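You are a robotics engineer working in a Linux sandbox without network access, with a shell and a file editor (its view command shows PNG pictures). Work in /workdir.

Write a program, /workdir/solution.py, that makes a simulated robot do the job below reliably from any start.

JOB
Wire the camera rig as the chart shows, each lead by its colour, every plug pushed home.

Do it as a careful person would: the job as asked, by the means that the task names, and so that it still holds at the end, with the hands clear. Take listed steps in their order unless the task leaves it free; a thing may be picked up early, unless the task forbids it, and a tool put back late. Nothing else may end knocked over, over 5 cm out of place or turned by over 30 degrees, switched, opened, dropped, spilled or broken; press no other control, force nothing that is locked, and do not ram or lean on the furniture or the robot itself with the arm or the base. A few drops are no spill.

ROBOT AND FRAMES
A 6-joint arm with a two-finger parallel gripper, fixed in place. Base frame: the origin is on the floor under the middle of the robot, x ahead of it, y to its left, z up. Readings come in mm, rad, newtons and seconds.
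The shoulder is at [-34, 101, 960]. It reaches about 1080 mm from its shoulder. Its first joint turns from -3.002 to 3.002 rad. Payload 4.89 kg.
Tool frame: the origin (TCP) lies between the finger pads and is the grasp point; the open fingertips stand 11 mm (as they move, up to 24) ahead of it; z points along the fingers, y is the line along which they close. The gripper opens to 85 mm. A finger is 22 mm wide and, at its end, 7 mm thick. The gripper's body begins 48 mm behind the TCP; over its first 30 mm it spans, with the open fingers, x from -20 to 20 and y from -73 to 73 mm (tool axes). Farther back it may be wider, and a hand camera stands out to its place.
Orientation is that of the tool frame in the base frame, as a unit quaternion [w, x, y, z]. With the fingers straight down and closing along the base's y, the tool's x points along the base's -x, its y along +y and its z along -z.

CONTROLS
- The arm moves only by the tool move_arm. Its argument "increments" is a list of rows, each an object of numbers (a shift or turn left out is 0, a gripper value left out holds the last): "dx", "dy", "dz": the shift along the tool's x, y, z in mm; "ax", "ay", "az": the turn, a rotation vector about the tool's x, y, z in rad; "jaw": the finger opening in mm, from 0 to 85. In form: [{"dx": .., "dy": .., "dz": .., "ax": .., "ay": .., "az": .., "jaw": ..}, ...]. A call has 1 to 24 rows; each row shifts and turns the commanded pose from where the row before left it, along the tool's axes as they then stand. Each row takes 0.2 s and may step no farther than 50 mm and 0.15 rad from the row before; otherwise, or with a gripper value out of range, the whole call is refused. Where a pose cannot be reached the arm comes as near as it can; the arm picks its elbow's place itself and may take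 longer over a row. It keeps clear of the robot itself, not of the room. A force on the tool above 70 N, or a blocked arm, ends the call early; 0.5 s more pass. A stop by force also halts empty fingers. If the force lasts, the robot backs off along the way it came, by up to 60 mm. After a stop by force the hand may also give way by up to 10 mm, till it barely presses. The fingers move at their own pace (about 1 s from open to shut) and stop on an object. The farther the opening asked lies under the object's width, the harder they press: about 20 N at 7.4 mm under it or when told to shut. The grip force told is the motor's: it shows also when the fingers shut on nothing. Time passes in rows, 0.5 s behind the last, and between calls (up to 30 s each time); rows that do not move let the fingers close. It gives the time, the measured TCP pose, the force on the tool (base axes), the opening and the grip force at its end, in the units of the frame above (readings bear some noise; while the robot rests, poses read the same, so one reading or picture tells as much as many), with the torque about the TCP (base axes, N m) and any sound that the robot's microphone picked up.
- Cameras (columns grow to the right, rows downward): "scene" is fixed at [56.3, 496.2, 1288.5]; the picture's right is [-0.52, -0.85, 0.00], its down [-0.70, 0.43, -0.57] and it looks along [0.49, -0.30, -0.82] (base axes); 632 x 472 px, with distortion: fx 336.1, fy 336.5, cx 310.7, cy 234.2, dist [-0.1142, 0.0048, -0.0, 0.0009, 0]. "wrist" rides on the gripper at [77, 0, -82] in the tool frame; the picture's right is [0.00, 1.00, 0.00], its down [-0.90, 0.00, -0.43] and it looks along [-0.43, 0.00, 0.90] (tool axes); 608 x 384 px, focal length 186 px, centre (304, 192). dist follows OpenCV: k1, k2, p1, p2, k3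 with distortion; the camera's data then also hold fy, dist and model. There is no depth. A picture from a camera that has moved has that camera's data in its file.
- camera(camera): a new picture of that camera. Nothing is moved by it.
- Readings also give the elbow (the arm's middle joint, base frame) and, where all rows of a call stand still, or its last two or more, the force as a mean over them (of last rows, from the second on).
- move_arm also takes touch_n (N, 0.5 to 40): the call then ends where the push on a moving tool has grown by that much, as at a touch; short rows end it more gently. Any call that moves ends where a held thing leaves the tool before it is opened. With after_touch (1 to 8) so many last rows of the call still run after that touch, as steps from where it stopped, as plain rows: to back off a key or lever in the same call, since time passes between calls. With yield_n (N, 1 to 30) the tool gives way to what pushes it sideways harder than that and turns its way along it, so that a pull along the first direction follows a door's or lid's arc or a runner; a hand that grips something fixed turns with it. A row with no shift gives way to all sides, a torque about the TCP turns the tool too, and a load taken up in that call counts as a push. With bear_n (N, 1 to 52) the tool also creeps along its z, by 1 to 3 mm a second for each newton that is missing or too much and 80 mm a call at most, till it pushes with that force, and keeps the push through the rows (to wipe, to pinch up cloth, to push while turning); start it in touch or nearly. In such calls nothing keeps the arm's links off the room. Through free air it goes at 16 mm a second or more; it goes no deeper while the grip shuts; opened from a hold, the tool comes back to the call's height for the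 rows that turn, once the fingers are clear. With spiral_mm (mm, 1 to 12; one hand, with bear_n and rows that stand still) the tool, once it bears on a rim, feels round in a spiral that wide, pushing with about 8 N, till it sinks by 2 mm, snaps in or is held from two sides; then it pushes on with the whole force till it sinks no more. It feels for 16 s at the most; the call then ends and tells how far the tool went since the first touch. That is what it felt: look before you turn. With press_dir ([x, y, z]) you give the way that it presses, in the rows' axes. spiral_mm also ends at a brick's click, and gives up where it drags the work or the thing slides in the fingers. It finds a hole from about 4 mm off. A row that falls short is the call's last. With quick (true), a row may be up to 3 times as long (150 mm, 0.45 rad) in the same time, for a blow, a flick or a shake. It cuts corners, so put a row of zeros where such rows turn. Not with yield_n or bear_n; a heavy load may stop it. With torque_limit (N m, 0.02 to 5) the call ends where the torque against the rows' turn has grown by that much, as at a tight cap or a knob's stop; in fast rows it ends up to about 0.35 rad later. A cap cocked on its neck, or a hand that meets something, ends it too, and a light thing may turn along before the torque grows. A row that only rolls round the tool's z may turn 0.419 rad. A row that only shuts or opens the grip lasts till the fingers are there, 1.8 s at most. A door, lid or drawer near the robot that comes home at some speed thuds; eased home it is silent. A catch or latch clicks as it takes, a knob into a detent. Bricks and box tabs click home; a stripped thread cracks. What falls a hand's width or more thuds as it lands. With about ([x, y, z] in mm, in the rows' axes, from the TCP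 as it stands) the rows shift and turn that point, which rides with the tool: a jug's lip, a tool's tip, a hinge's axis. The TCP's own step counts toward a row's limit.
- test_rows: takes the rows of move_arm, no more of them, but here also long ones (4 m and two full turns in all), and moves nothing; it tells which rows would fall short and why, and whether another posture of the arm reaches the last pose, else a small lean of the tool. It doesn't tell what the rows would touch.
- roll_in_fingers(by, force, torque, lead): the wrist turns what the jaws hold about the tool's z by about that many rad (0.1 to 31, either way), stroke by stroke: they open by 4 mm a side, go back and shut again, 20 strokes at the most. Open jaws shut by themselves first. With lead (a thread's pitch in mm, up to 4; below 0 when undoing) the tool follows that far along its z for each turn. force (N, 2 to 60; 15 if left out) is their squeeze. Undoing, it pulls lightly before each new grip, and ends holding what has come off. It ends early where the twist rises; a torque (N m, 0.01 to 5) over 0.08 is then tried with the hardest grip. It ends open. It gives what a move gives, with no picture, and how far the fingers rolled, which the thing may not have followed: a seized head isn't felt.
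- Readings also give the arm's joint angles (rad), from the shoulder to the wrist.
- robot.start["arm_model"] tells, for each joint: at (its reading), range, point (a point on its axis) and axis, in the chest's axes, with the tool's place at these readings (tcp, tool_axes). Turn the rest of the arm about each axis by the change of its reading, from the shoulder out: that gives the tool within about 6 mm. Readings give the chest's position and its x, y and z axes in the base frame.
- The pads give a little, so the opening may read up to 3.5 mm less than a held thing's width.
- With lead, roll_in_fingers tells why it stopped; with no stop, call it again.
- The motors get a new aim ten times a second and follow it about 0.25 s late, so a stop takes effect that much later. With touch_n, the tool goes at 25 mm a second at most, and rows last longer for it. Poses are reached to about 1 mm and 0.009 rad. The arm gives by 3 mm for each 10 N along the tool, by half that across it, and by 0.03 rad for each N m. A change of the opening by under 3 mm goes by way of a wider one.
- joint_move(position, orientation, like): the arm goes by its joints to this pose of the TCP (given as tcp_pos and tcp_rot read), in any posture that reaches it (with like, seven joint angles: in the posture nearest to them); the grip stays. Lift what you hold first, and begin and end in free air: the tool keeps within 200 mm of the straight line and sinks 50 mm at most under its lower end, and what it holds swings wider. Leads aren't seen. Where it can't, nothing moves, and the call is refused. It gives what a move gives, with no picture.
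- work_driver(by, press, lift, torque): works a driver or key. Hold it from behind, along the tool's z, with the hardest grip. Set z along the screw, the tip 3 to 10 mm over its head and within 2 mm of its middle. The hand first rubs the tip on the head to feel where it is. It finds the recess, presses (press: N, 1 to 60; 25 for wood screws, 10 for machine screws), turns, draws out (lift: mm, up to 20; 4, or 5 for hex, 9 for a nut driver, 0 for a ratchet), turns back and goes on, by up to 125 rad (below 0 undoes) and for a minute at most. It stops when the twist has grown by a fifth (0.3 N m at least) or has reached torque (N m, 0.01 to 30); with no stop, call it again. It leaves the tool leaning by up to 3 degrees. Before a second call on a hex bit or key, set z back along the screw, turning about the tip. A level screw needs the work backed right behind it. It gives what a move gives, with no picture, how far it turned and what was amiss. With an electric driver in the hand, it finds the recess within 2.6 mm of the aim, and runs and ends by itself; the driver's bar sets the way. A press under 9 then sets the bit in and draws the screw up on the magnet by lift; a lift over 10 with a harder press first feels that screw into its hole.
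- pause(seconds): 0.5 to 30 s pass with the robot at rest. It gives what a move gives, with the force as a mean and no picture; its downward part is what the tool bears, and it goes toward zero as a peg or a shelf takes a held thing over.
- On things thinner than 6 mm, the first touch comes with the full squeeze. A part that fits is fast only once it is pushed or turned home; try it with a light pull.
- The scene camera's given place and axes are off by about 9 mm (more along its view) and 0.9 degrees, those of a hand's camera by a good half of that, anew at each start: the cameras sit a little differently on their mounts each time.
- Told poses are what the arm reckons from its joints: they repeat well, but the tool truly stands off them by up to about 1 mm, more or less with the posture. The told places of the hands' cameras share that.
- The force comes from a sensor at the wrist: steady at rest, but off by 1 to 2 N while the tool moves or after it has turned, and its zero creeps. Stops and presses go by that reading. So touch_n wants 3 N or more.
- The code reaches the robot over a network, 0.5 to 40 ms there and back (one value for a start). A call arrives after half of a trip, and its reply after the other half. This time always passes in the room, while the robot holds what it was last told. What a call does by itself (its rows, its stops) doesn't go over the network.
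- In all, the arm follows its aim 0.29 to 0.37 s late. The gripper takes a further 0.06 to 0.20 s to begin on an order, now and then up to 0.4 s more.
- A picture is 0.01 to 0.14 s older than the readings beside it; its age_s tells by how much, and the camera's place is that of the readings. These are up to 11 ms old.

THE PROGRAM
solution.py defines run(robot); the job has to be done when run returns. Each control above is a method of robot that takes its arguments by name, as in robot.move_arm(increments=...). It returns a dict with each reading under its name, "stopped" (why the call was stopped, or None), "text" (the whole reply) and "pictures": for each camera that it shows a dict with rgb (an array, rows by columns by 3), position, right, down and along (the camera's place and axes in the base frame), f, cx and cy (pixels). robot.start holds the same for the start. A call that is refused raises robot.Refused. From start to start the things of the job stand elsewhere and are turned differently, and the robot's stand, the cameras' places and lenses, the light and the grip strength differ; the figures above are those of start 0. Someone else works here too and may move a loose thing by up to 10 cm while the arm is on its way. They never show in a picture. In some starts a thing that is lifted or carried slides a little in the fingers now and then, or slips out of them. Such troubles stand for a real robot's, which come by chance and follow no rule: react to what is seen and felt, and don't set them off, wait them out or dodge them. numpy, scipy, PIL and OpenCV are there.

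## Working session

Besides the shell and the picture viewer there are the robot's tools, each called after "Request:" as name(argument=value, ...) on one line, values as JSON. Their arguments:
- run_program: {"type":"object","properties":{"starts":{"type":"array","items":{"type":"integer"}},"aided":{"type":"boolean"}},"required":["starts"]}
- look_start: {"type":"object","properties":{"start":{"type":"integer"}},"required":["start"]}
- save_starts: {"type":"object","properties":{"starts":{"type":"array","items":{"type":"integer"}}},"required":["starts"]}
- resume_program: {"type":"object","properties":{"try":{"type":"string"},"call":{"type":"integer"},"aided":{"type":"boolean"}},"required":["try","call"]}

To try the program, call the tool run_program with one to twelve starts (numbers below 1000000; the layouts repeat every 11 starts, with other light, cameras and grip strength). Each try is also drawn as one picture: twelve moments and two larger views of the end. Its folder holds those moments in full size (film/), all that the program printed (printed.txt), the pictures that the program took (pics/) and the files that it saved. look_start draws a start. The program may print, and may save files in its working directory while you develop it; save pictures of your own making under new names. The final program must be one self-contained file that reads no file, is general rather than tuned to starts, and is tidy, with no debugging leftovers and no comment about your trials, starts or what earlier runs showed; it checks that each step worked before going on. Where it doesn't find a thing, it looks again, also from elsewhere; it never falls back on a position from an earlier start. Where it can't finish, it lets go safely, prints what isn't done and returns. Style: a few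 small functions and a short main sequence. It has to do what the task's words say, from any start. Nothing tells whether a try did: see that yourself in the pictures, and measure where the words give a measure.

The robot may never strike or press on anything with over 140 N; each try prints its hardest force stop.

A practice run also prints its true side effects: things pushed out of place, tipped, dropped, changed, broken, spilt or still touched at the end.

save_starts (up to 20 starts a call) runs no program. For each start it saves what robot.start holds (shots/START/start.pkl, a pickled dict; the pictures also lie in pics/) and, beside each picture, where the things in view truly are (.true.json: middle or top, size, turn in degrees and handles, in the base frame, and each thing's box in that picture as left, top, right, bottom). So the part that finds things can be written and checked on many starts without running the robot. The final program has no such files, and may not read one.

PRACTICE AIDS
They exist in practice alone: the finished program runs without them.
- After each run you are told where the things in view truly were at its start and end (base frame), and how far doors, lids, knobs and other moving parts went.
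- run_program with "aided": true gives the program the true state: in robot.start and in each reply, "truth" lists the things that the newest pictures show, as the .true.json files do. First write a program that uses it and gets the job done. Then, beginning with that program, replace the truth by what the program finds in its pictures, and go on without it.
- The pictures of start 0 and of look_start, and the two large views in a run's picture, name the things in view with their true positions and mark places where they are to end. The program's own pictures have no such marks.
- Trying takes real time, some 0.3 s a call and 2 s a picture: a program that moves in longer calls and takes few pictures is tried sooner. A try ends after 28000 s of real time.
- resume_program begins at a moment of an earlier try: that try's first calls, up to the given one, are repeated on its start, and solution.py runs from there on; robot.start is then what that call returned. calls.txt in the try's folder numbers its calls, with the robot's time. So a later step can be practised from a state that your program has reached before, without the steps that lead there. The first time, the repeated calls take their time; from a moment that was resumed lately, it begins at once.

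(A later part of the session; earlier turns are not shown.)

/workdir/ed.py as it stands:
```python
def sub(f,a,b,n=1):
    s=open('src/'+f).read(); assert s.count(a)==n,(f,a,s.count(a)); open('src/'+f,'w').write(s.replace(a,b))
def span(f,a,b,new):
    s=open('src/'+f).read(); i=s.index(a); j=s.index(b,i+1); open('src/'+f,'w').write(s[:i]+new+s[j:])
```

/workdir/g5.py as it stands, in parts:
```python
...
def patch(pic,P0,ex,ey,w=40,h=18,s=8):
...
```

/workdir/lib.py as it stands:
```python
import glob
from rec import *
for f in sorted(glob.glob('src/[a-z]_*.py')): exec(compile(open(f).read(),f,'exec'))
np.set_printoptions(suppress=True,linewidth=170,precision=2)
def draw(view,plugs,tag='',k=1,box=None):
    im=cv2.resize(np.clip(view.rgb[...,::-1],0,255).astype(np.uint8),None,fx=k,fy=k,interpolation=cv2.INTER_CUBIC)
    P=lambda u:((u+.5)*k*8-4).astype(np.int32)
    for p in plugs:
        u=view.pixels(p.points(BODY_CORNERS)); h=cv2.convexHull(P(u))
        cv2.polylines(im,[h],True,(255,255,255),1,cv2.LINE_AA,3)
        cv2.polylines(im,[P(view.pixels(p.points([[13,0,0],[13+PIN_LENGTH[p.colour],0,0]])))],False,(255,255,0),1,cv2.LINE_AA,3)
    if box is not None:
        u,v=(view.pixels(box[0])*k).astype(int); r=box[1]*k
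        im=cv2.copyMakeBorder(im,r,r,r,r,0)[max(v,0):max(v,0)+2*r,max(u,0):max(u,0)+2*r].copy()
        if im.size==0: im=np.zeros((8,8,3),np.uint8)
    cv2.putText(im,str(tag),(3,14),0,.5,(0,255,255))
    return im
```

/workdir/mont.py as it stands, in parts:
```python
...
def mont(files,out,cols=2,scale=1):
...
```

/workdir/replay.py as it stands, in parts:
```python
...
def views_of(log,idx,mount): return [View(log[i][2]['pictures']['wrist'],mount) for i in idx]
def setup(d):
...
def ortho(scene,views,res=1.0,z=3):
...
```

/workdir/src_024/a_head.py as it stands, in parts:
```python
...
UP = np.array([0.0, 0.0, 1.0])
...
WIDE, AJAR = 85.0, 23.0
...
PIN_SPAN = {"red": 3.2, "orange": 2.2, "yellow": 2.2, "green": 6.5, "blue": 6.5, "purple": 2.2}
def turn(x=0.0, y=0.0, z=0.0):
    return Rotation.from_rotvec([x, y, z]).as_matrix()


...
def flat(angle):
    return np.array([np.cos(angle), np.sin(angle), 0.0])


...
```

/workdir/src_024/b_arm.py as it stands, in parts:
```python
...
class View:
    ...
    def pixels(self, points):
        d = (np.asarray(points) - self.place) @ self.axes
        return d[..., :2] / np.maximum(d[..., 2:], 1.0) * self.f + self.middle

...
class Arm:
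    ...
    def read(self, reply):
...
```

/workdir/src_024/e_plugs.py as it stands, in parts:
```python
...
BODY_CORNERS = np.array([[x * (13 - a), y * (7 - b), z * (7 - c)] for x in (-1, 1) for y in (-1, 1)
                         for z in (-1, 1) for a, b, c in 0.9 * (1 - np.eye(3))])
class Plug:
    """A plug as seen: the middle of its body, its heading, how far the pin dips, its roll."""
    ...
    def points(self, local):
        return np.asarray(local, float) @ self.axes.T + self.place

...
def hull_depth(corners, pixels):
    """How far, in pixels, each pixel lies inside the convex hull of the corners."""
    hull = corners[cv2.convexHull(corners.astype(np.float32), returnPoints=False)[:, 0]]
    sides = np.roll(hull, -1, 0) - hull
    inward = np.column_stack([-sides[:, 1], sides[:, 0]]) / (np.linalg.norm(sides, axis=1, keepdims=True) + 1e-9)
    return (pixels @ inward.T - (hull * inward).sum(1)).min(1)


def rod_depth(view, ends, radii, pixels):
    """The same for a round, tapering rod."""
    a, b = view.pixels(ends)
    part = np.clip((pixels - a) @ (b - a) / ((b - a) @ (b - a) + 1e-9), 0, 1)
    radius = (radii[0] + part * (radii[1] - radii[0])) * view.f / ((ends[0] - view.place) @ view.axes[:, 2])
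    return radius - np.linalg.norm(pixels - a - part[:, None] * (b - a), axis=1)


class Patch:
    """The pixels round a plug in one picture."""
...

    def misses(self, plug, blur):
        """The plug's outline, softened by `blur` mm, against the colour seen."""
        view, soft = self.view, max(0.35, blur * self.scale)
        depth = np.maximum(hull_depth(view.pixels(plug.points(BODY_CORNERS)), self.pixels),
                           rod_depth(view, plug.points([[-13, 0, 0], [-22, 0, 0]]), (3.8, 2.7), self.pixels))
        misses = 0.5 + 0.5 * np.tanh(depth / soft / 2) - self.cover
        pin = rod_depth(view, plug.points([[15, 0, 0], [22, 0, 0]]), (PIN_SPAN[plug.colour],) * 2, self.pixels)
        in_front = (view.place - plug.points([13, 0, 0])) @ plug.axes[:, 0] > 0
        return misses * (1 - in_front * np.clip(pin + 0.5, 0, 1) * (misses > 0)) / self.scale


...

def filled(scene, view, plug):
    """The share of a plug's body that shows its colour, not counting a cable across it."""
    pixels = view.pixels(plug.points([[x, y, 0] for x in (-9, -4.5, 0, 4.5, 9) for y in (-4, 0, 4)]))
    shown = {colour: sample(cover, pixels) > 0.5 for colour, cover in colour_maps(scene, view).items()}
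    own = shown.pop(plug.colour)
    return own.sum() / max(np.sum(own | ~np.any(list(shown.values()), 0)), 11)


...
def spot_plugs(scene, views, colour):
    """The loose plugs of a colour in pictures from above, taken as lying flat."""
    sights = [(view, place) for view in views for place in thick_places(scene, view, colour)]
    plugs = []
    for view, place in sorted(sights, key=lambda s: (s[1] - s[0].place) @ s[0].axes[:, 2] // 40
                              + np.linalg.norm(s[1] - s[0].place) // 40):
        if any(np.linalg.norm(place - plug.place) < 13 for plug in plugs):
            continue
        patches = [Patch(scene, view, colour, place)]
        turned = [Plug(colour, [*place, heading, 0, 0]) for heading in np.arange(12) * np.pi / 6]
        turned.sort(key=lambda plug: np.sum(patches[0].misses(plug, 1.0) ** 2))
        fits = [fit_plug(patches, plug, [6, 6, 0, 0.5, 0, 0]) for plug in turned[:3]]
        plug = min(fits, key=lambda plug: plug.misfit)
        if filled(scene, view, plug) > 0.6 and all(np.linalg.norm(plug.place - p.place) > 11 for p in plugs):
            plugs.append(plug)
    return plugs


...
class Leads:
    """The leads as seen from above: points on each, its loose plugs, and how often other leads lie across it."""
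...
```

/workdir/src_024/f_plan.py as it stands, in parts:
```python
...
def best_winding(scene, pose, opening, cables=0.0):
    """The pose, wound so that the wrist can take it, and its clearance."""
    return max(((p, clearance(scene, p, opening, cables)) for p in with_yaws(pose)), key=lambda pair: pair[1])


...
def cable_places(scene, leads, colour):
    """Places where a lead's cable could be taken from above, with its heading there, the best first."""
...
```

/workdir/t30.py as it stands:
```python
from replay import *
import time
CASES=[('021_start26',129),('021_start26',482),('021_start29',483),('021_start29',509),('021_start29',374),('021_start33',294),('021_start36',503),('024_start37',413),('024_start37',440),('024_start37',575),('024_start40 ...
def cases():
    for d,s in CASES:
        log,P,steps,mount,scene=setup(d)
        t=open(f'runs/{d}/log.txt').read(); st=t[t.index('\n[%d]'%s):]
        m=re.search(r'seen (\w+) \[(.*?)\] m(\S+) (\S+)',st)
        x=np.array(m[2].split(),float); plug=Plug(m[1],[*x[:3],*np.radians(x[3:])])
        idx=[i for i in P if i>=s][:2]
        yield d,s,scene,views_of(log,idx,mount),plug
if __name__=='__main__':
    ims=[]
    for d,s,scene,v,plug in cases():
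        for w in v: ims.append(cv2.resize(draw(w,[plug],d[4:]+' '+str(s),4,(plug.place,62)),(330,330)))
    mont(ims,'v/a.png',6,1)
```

View /workdir/v/a.png

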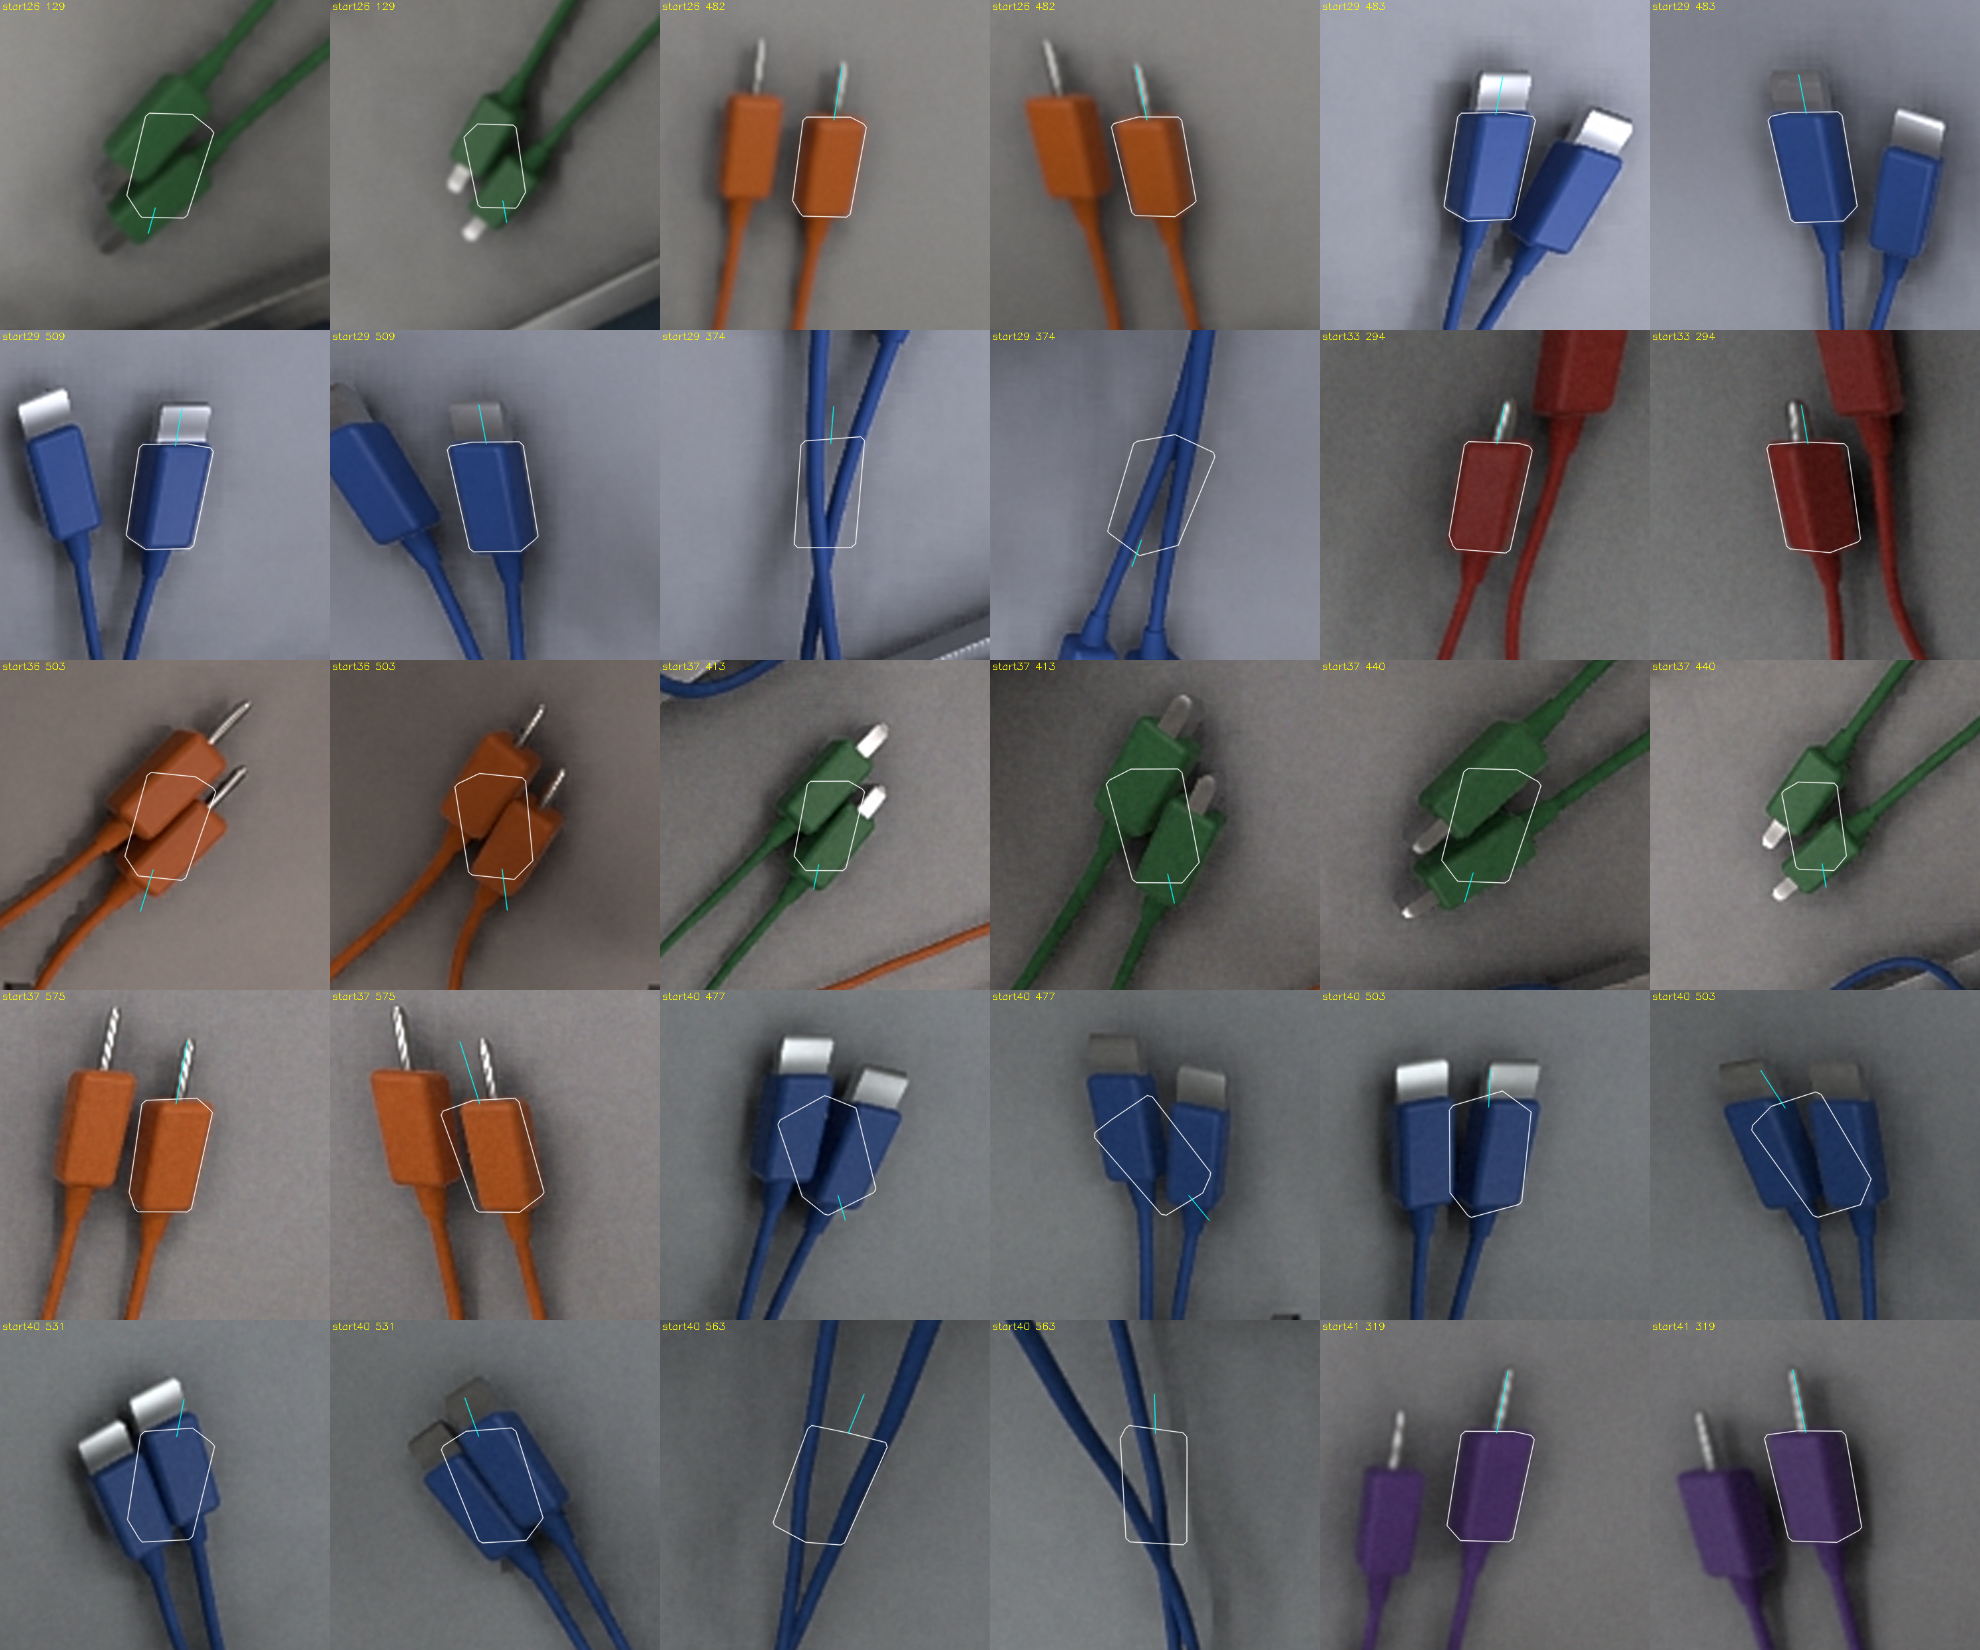

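```bash
cd /workdir; cat > t31.py <<'E'
from replay import *
ims=[]
for d,s,c in [('024_start40',477,'blue'),('024_start40',503,'blue'),('024_start40',531,'blue'),('021_start29',483,'blue'),('024_start37',413,'green'),('021_start36',503,'orange')]:
    log,P,steps,mount,scene=setup(d)
    t=open(f'runs/{d}/log.txt').read(); k=eval(re.search(r'\[%d\] \d+s (\[.*\])'%s,t)[1]); scene.plugged={q:None for q in k}
    v=views_of(log,[i for i in P if i<s][-5:],mount); L=Leads(scene,v)
    C=cable_places(scene,L,c); im=ortho(scene,v,1.0)
    px=lambda p:(int(scene.middle+560-p[1]),int(scene.front+470-p[0]))
    n=0
    for place,heading in C:
        g=max(best_winding(scene,np.array([*place+26*UP,heading+a,0]),AJAR)[1] for a in(0,np.pi))
        cv2.circle(im,px(place),1,(0,255,0) if g>1 else (0,0,255),-1)
        if g>1 and n==0: cv2.circle(im,px(place),9,(0,255,255),1); n=1
    print(d,s,len(C),len(L.points[c]),n,[p.place.round() for p in L.plugs[c]])
    ctr=px(np.median(L.points[c],0)); im=cv2.copyMakeBorder(im,200,200,200,200,0)[ctr[1]:ctr[1]+400,ctr[0]:ctr[0]+400]; ims.append(cv2.resize(im,None,fx=1.5,fy=1.5))
mont(ims,'v/a.png',3,1)
E
python3 t31.py
```

```text
024_start40 477 72 2866 1 [array([621., -88., 747.]), array([637., -98., 747.]), array([665.,  13., 754.]), array([656., -12., 747.]), array([694., 100., 754.])]
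024_start40 503 88 2882 1 [array([615., -84., 747.]), array([634., -91., 747.]), array([663.,  15., 754.]), array([680.,  65., 754.]), array([689.,  91., 754.]), array([657.,  -1., 747.])]
024_start40 531 44 3269 1 [array([ 622., -155.,  747.]), array([644., -33., 747.])]
021_start29 483 118 2878 1 [array([611., -92., 747.]), array([ 630., -107.,  747.]), array([650., -46., 747.]), array([678.,  16., 747.]), array([691.,  60., 754.])]
024_start37 413 124 1515 1 [array([748., 431., 748.])]
021_start36 503 164 2571 1 [array([704., 395., 747.])]
```

View /workdir/v/a.png

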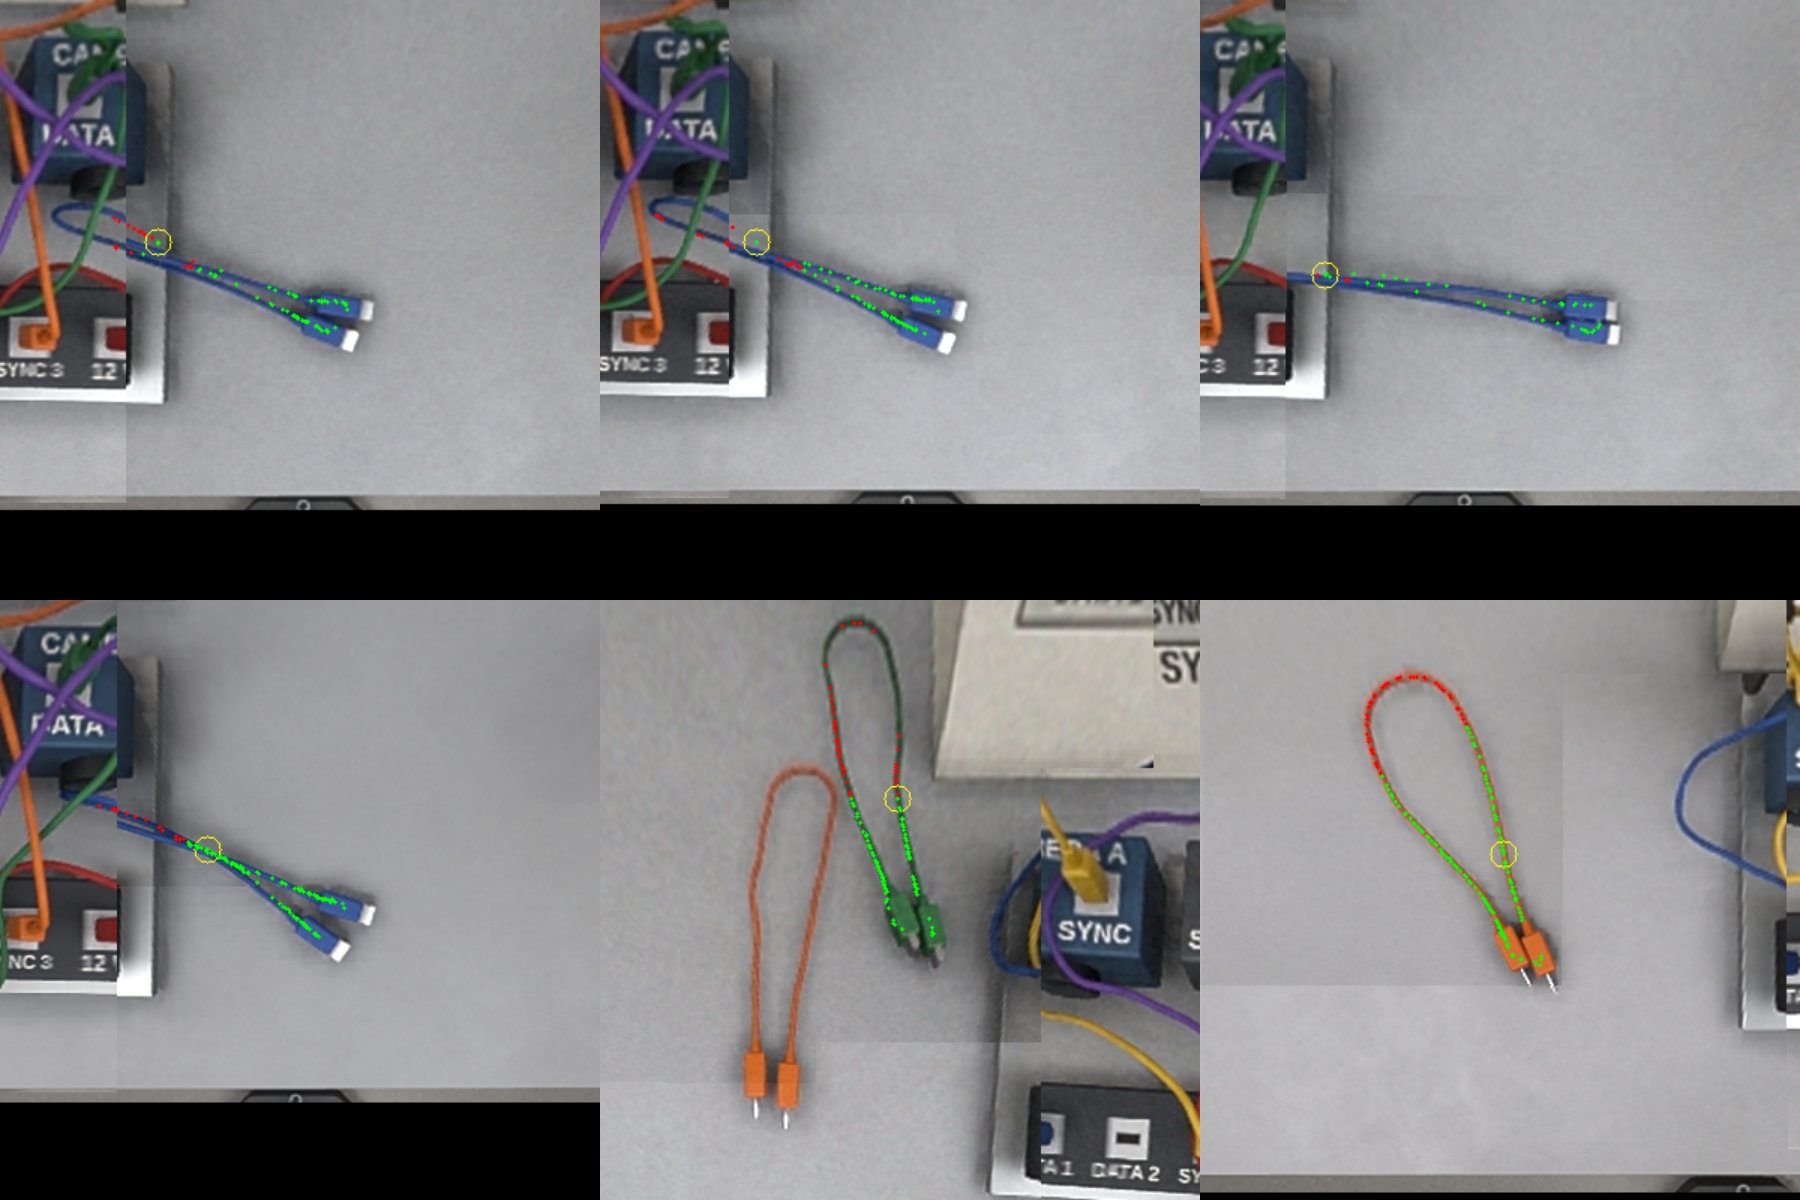

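```bash
cd /workdir; python3 - <<'E'
from ed import *
span('e_plugs.py','    def misses(self, plug, blur):','def filled(','''    def misses(self, plugs, blur):
        """The plugs' outline, softened by `blur` mm, against the colour seen."""
        view, soft, depths, pins = self.view, max(0.35, blur * self.scale), [], []
        for plug in plugs:
            depths += [hull_depth(view.pixels(plug.points(BODY_CORNERS)), self.pixels),
                       rod_depth(view, plug.points([[-13, 0, 0], [-22, 0, 0]]), (3.8, 2.7), self.pixels)]
            pin = rod_depth(view, plug.points([[15, 0, 0], [22, 0, 0]]), (PIN_SPAN[plug.colour],) * 2, self.pixels)
            pins.append(np.clip(pin + 0.5, 0, 1) * ((view.place - plug.points([13, 0, 0])) @ plug.axes[:, 0] > 0))
        misses = 0.5 + 0.5 * np.tanh(np.max(depths, 0) / soft / 2) - self.cover
        return misses * (1 - np.max(pins, 0) * (misses > 0)) / self.scale


def rough_misfit(patches, plugs):
    return sum(np.sum(patch.misses(plugs, 1.0) ** 2) for patch in patches)


def fit_plug(patches, guess, slack, others=()):
    """Fit a plug to the patches; `slack` is how far it may be off: ahead, aside, up, heading, dip, roll."""
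    free = np.flatnonzero(slack)
    slack = np.asarray(slack, float)[free]

    def plug_at(x):
        change = np.zeros(6)
        change[free] = x * slack
        change[:3] = turn(z=guess.heading) @ change[:3]
        return Plug(guess.colour, guess.state + change)

    def misses(x, blur):
        return np.concatenate([patch.misses([plug_at(x), *others], blur) for patch in patches] + [x])

    x = np.zeros(len(free))
    for blur in (1.5, 0.2):
        x = least_squares(lambda y: misses(y - 1, blur), x + 1, diff_step=0.004, max_nfev=14, ftol=1e-3).x - 1
    plug = plug_at(x)
    plug.misfit = np.sum(misses(x, blur) ** 2) / len(patches) / 400
    return plug


def fit_pair(scene, patches, blob):
    """Both plugs of a lead, lying side by side where a single one was fitted; the rear one first."""
    def lying(heading, ahead, aside):
        return Plug(blob.colour, [*(blob.place + turn(z=heading) @ [ahead, aside, 0])[:2], scene.table + 7, heading, 0, 0])

    def refined(a, b):
        for slack in ([6, 4, 0, 0.4, 0, 0],) * 4 + ([3, 3, 2, 0.2, 0.1, 0.3],) * 2:
            a, b = b, fit_plug(patches, a, slack, [b])
        return a, b

    pairs = [(lying(heading, ahead, 7.5), lying(heading, -ahead, -7.5))
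             for heading in np.arange(16) * np.pi / 8 for ahead in (-6, 0, 6)]
    pairs += [(lying(blob.heading, 0, 0), lying(blob.heading, ahead, aside))
              for ahead in range(-30, 31, 10) for aside in (-26, -18, 18, 26)]
    pairs.sort(key=lambda pair: rough_misfit(patches, pair))
    pair = min((refined(*pair) for pair in pairs[:2]), key=lambda pair: pair[1].misfit)
    return sorted(pair, key=lambda plug: plug.place @ flat(pair[0].heading))


''')
sub('e_plugs.py','turned.sort(key=lambda plug: np.sum(patches[0].misses(plug, 1.0) ** 2))','turned.sort(key=lambda plug: rough_misfit(patches, [plug]))')
E
cat > t32.py <<'E'
from t30 import *
ims=[]
for d,s,scene,v,plug in cases():
    t=time.time(); patches=[Patch(scene,w,plug.colour,plug.place,36) for w in v]
    pair=fit_pair(scene,patches,plug); print(d,s,pair,'%.1fs'%(time.time()-t),[round(min(filled(scene,w,p) for w in v),2) for p in pair])
    for w in v: ims.append(cv2.resize(draw(w,pair,d[4:]+' '+str(s),4,(plug.place,62)),(330,330)))
mont(ims,'v/a.png',6,1)
E
python3 t32.py
```

```text
021_start26 129 [green [ 749.7  440.9  746.5 -157.4    2.     5.7] m0.258, green [ 742.3  422.5  746.9 -165.5    2.2   -0.3] m0.262] 6.6s [np.float64(1.0), np.float64(1.0)]
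021_start26 482 [orange [646.6 539.3 747.  178.5  -0.   -6.2] m0.338, orange [640.2 516.3 747.4 176.2  -1.4  -8.1] m0.334] 4.0s [np.float64(1.0), np.float64(1.0)]
021_start29 483 [blue [ 611.1  -91.3  747.4 -125.6    2.4    5.4] m0.259, blue [ 629.7 -106.6  747.5 -107.9    0.8    5.5] m0.267] 5.5s [np.float64(1.0), np.float64(1.0)]
021_start29 509 [blue [ 610.   -82.4  747.5 -125.6    0.9    2. ] m0.346, blue [ 631.4 -101.9  748.6 -105.7   -1.5   -6.5] m0.334] 5.3s [np.float64(1.0), np.float64(1.0)]
021_start29 374 [blue [644.9 -54.  748.1  78.6  -2.3  19.4] m1.390, blue [650.7 -39.9 746.9  64.6   1.2  22.6] m1.317] 8.9s [np.float64(0.47), np.float64(0.47)]
021_start33 294 [red [612.2 -20.2 748.2  90.3   2.2 -14.4] m0.551, red [628.2  12.  745.7  93.2   3.   -6.8] m0.549] 8.0s [np.float64(1.0), np.float64(1.0)]
021_start36 503 [orange [ 707.3  406.1  746.8 -152.2    2.7    2.6] m0.329, orange [ 703.8  388.8  747.2 -156.3    3.3    2. ] m0.335] 6.6s [np.float64(1.0), np.float64(1.0)]
024_start37 413 [green [ 749.9  443.3  748.4 -157.3    0.7    3.8] m0.314, green [ 742.7  426.1  747.7 -166.7    3.7   -5.8] m0.323] 4.9s [np.float64(1.0), np.float64(1.0)]
024_start37 440 [green [ 756.9  449.7  748.1 -158.5    1.     2.8] m0.242, green [ 749.2  430.2  748.  -170.3    0.7   -2.5] m0.249] 7.7s [np.float64(1.0), np.float64(1.0)]
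024_start37 575 [orange [ 647.8  539.6  747.9 -179.1   -0.5   -3.4] m0.343, orange [641.  518.6 747.6 176.    1.1  -3.1] m0.341] 7.3s [np.float64(1.0), np.float64(1.0)]
024_start40 477 [blue [ 621.   -87.5  746.4 -110.5    1.3    5.3] m0.349, blue [ 636.2  -97.8  747.3 -100.8   -0.9    9.2] m0.353] 7.1s [np.float64(1.0), np.float64(1.0)]
024_start40 503 [blue [ 615.8  -83.7  747.4 -111.3    0.5   -2.1] m0.312, blue [ 633.7  -91.   746.6 -102.7    2.4   -1. ] m0.316] 6.4s [np.float64(1.0), np.float64(1.0)]
024_start40 531 [blue [ 631.5 -152.8  747.3  -97.1    1.1   -0.6] m0.290, blue [ 617.8 -154.5  746.6  -97.6    2.6    1.3] m0.286] 5.5s [np.float64(1.0), np.float64(1.0)]
024_start40 563 [blue [702.  -55.9 750.9  67.7   3.4   9.3] m1.300, blue [706.9 -41.2 752.5  75.   -8.7  25.3] m1.546] 9.5s [np.float64(0.27), np.float64(0.0)]
024_start41 319 [purple [720.8 471.6 747.  102.8   0.5  -5.1] m0.222, purple [742.7 487.  747.2 104.3   0.2  -5.9] m0.224] 4.9s [np.float64(1.0), np.float64(1.0)]
```

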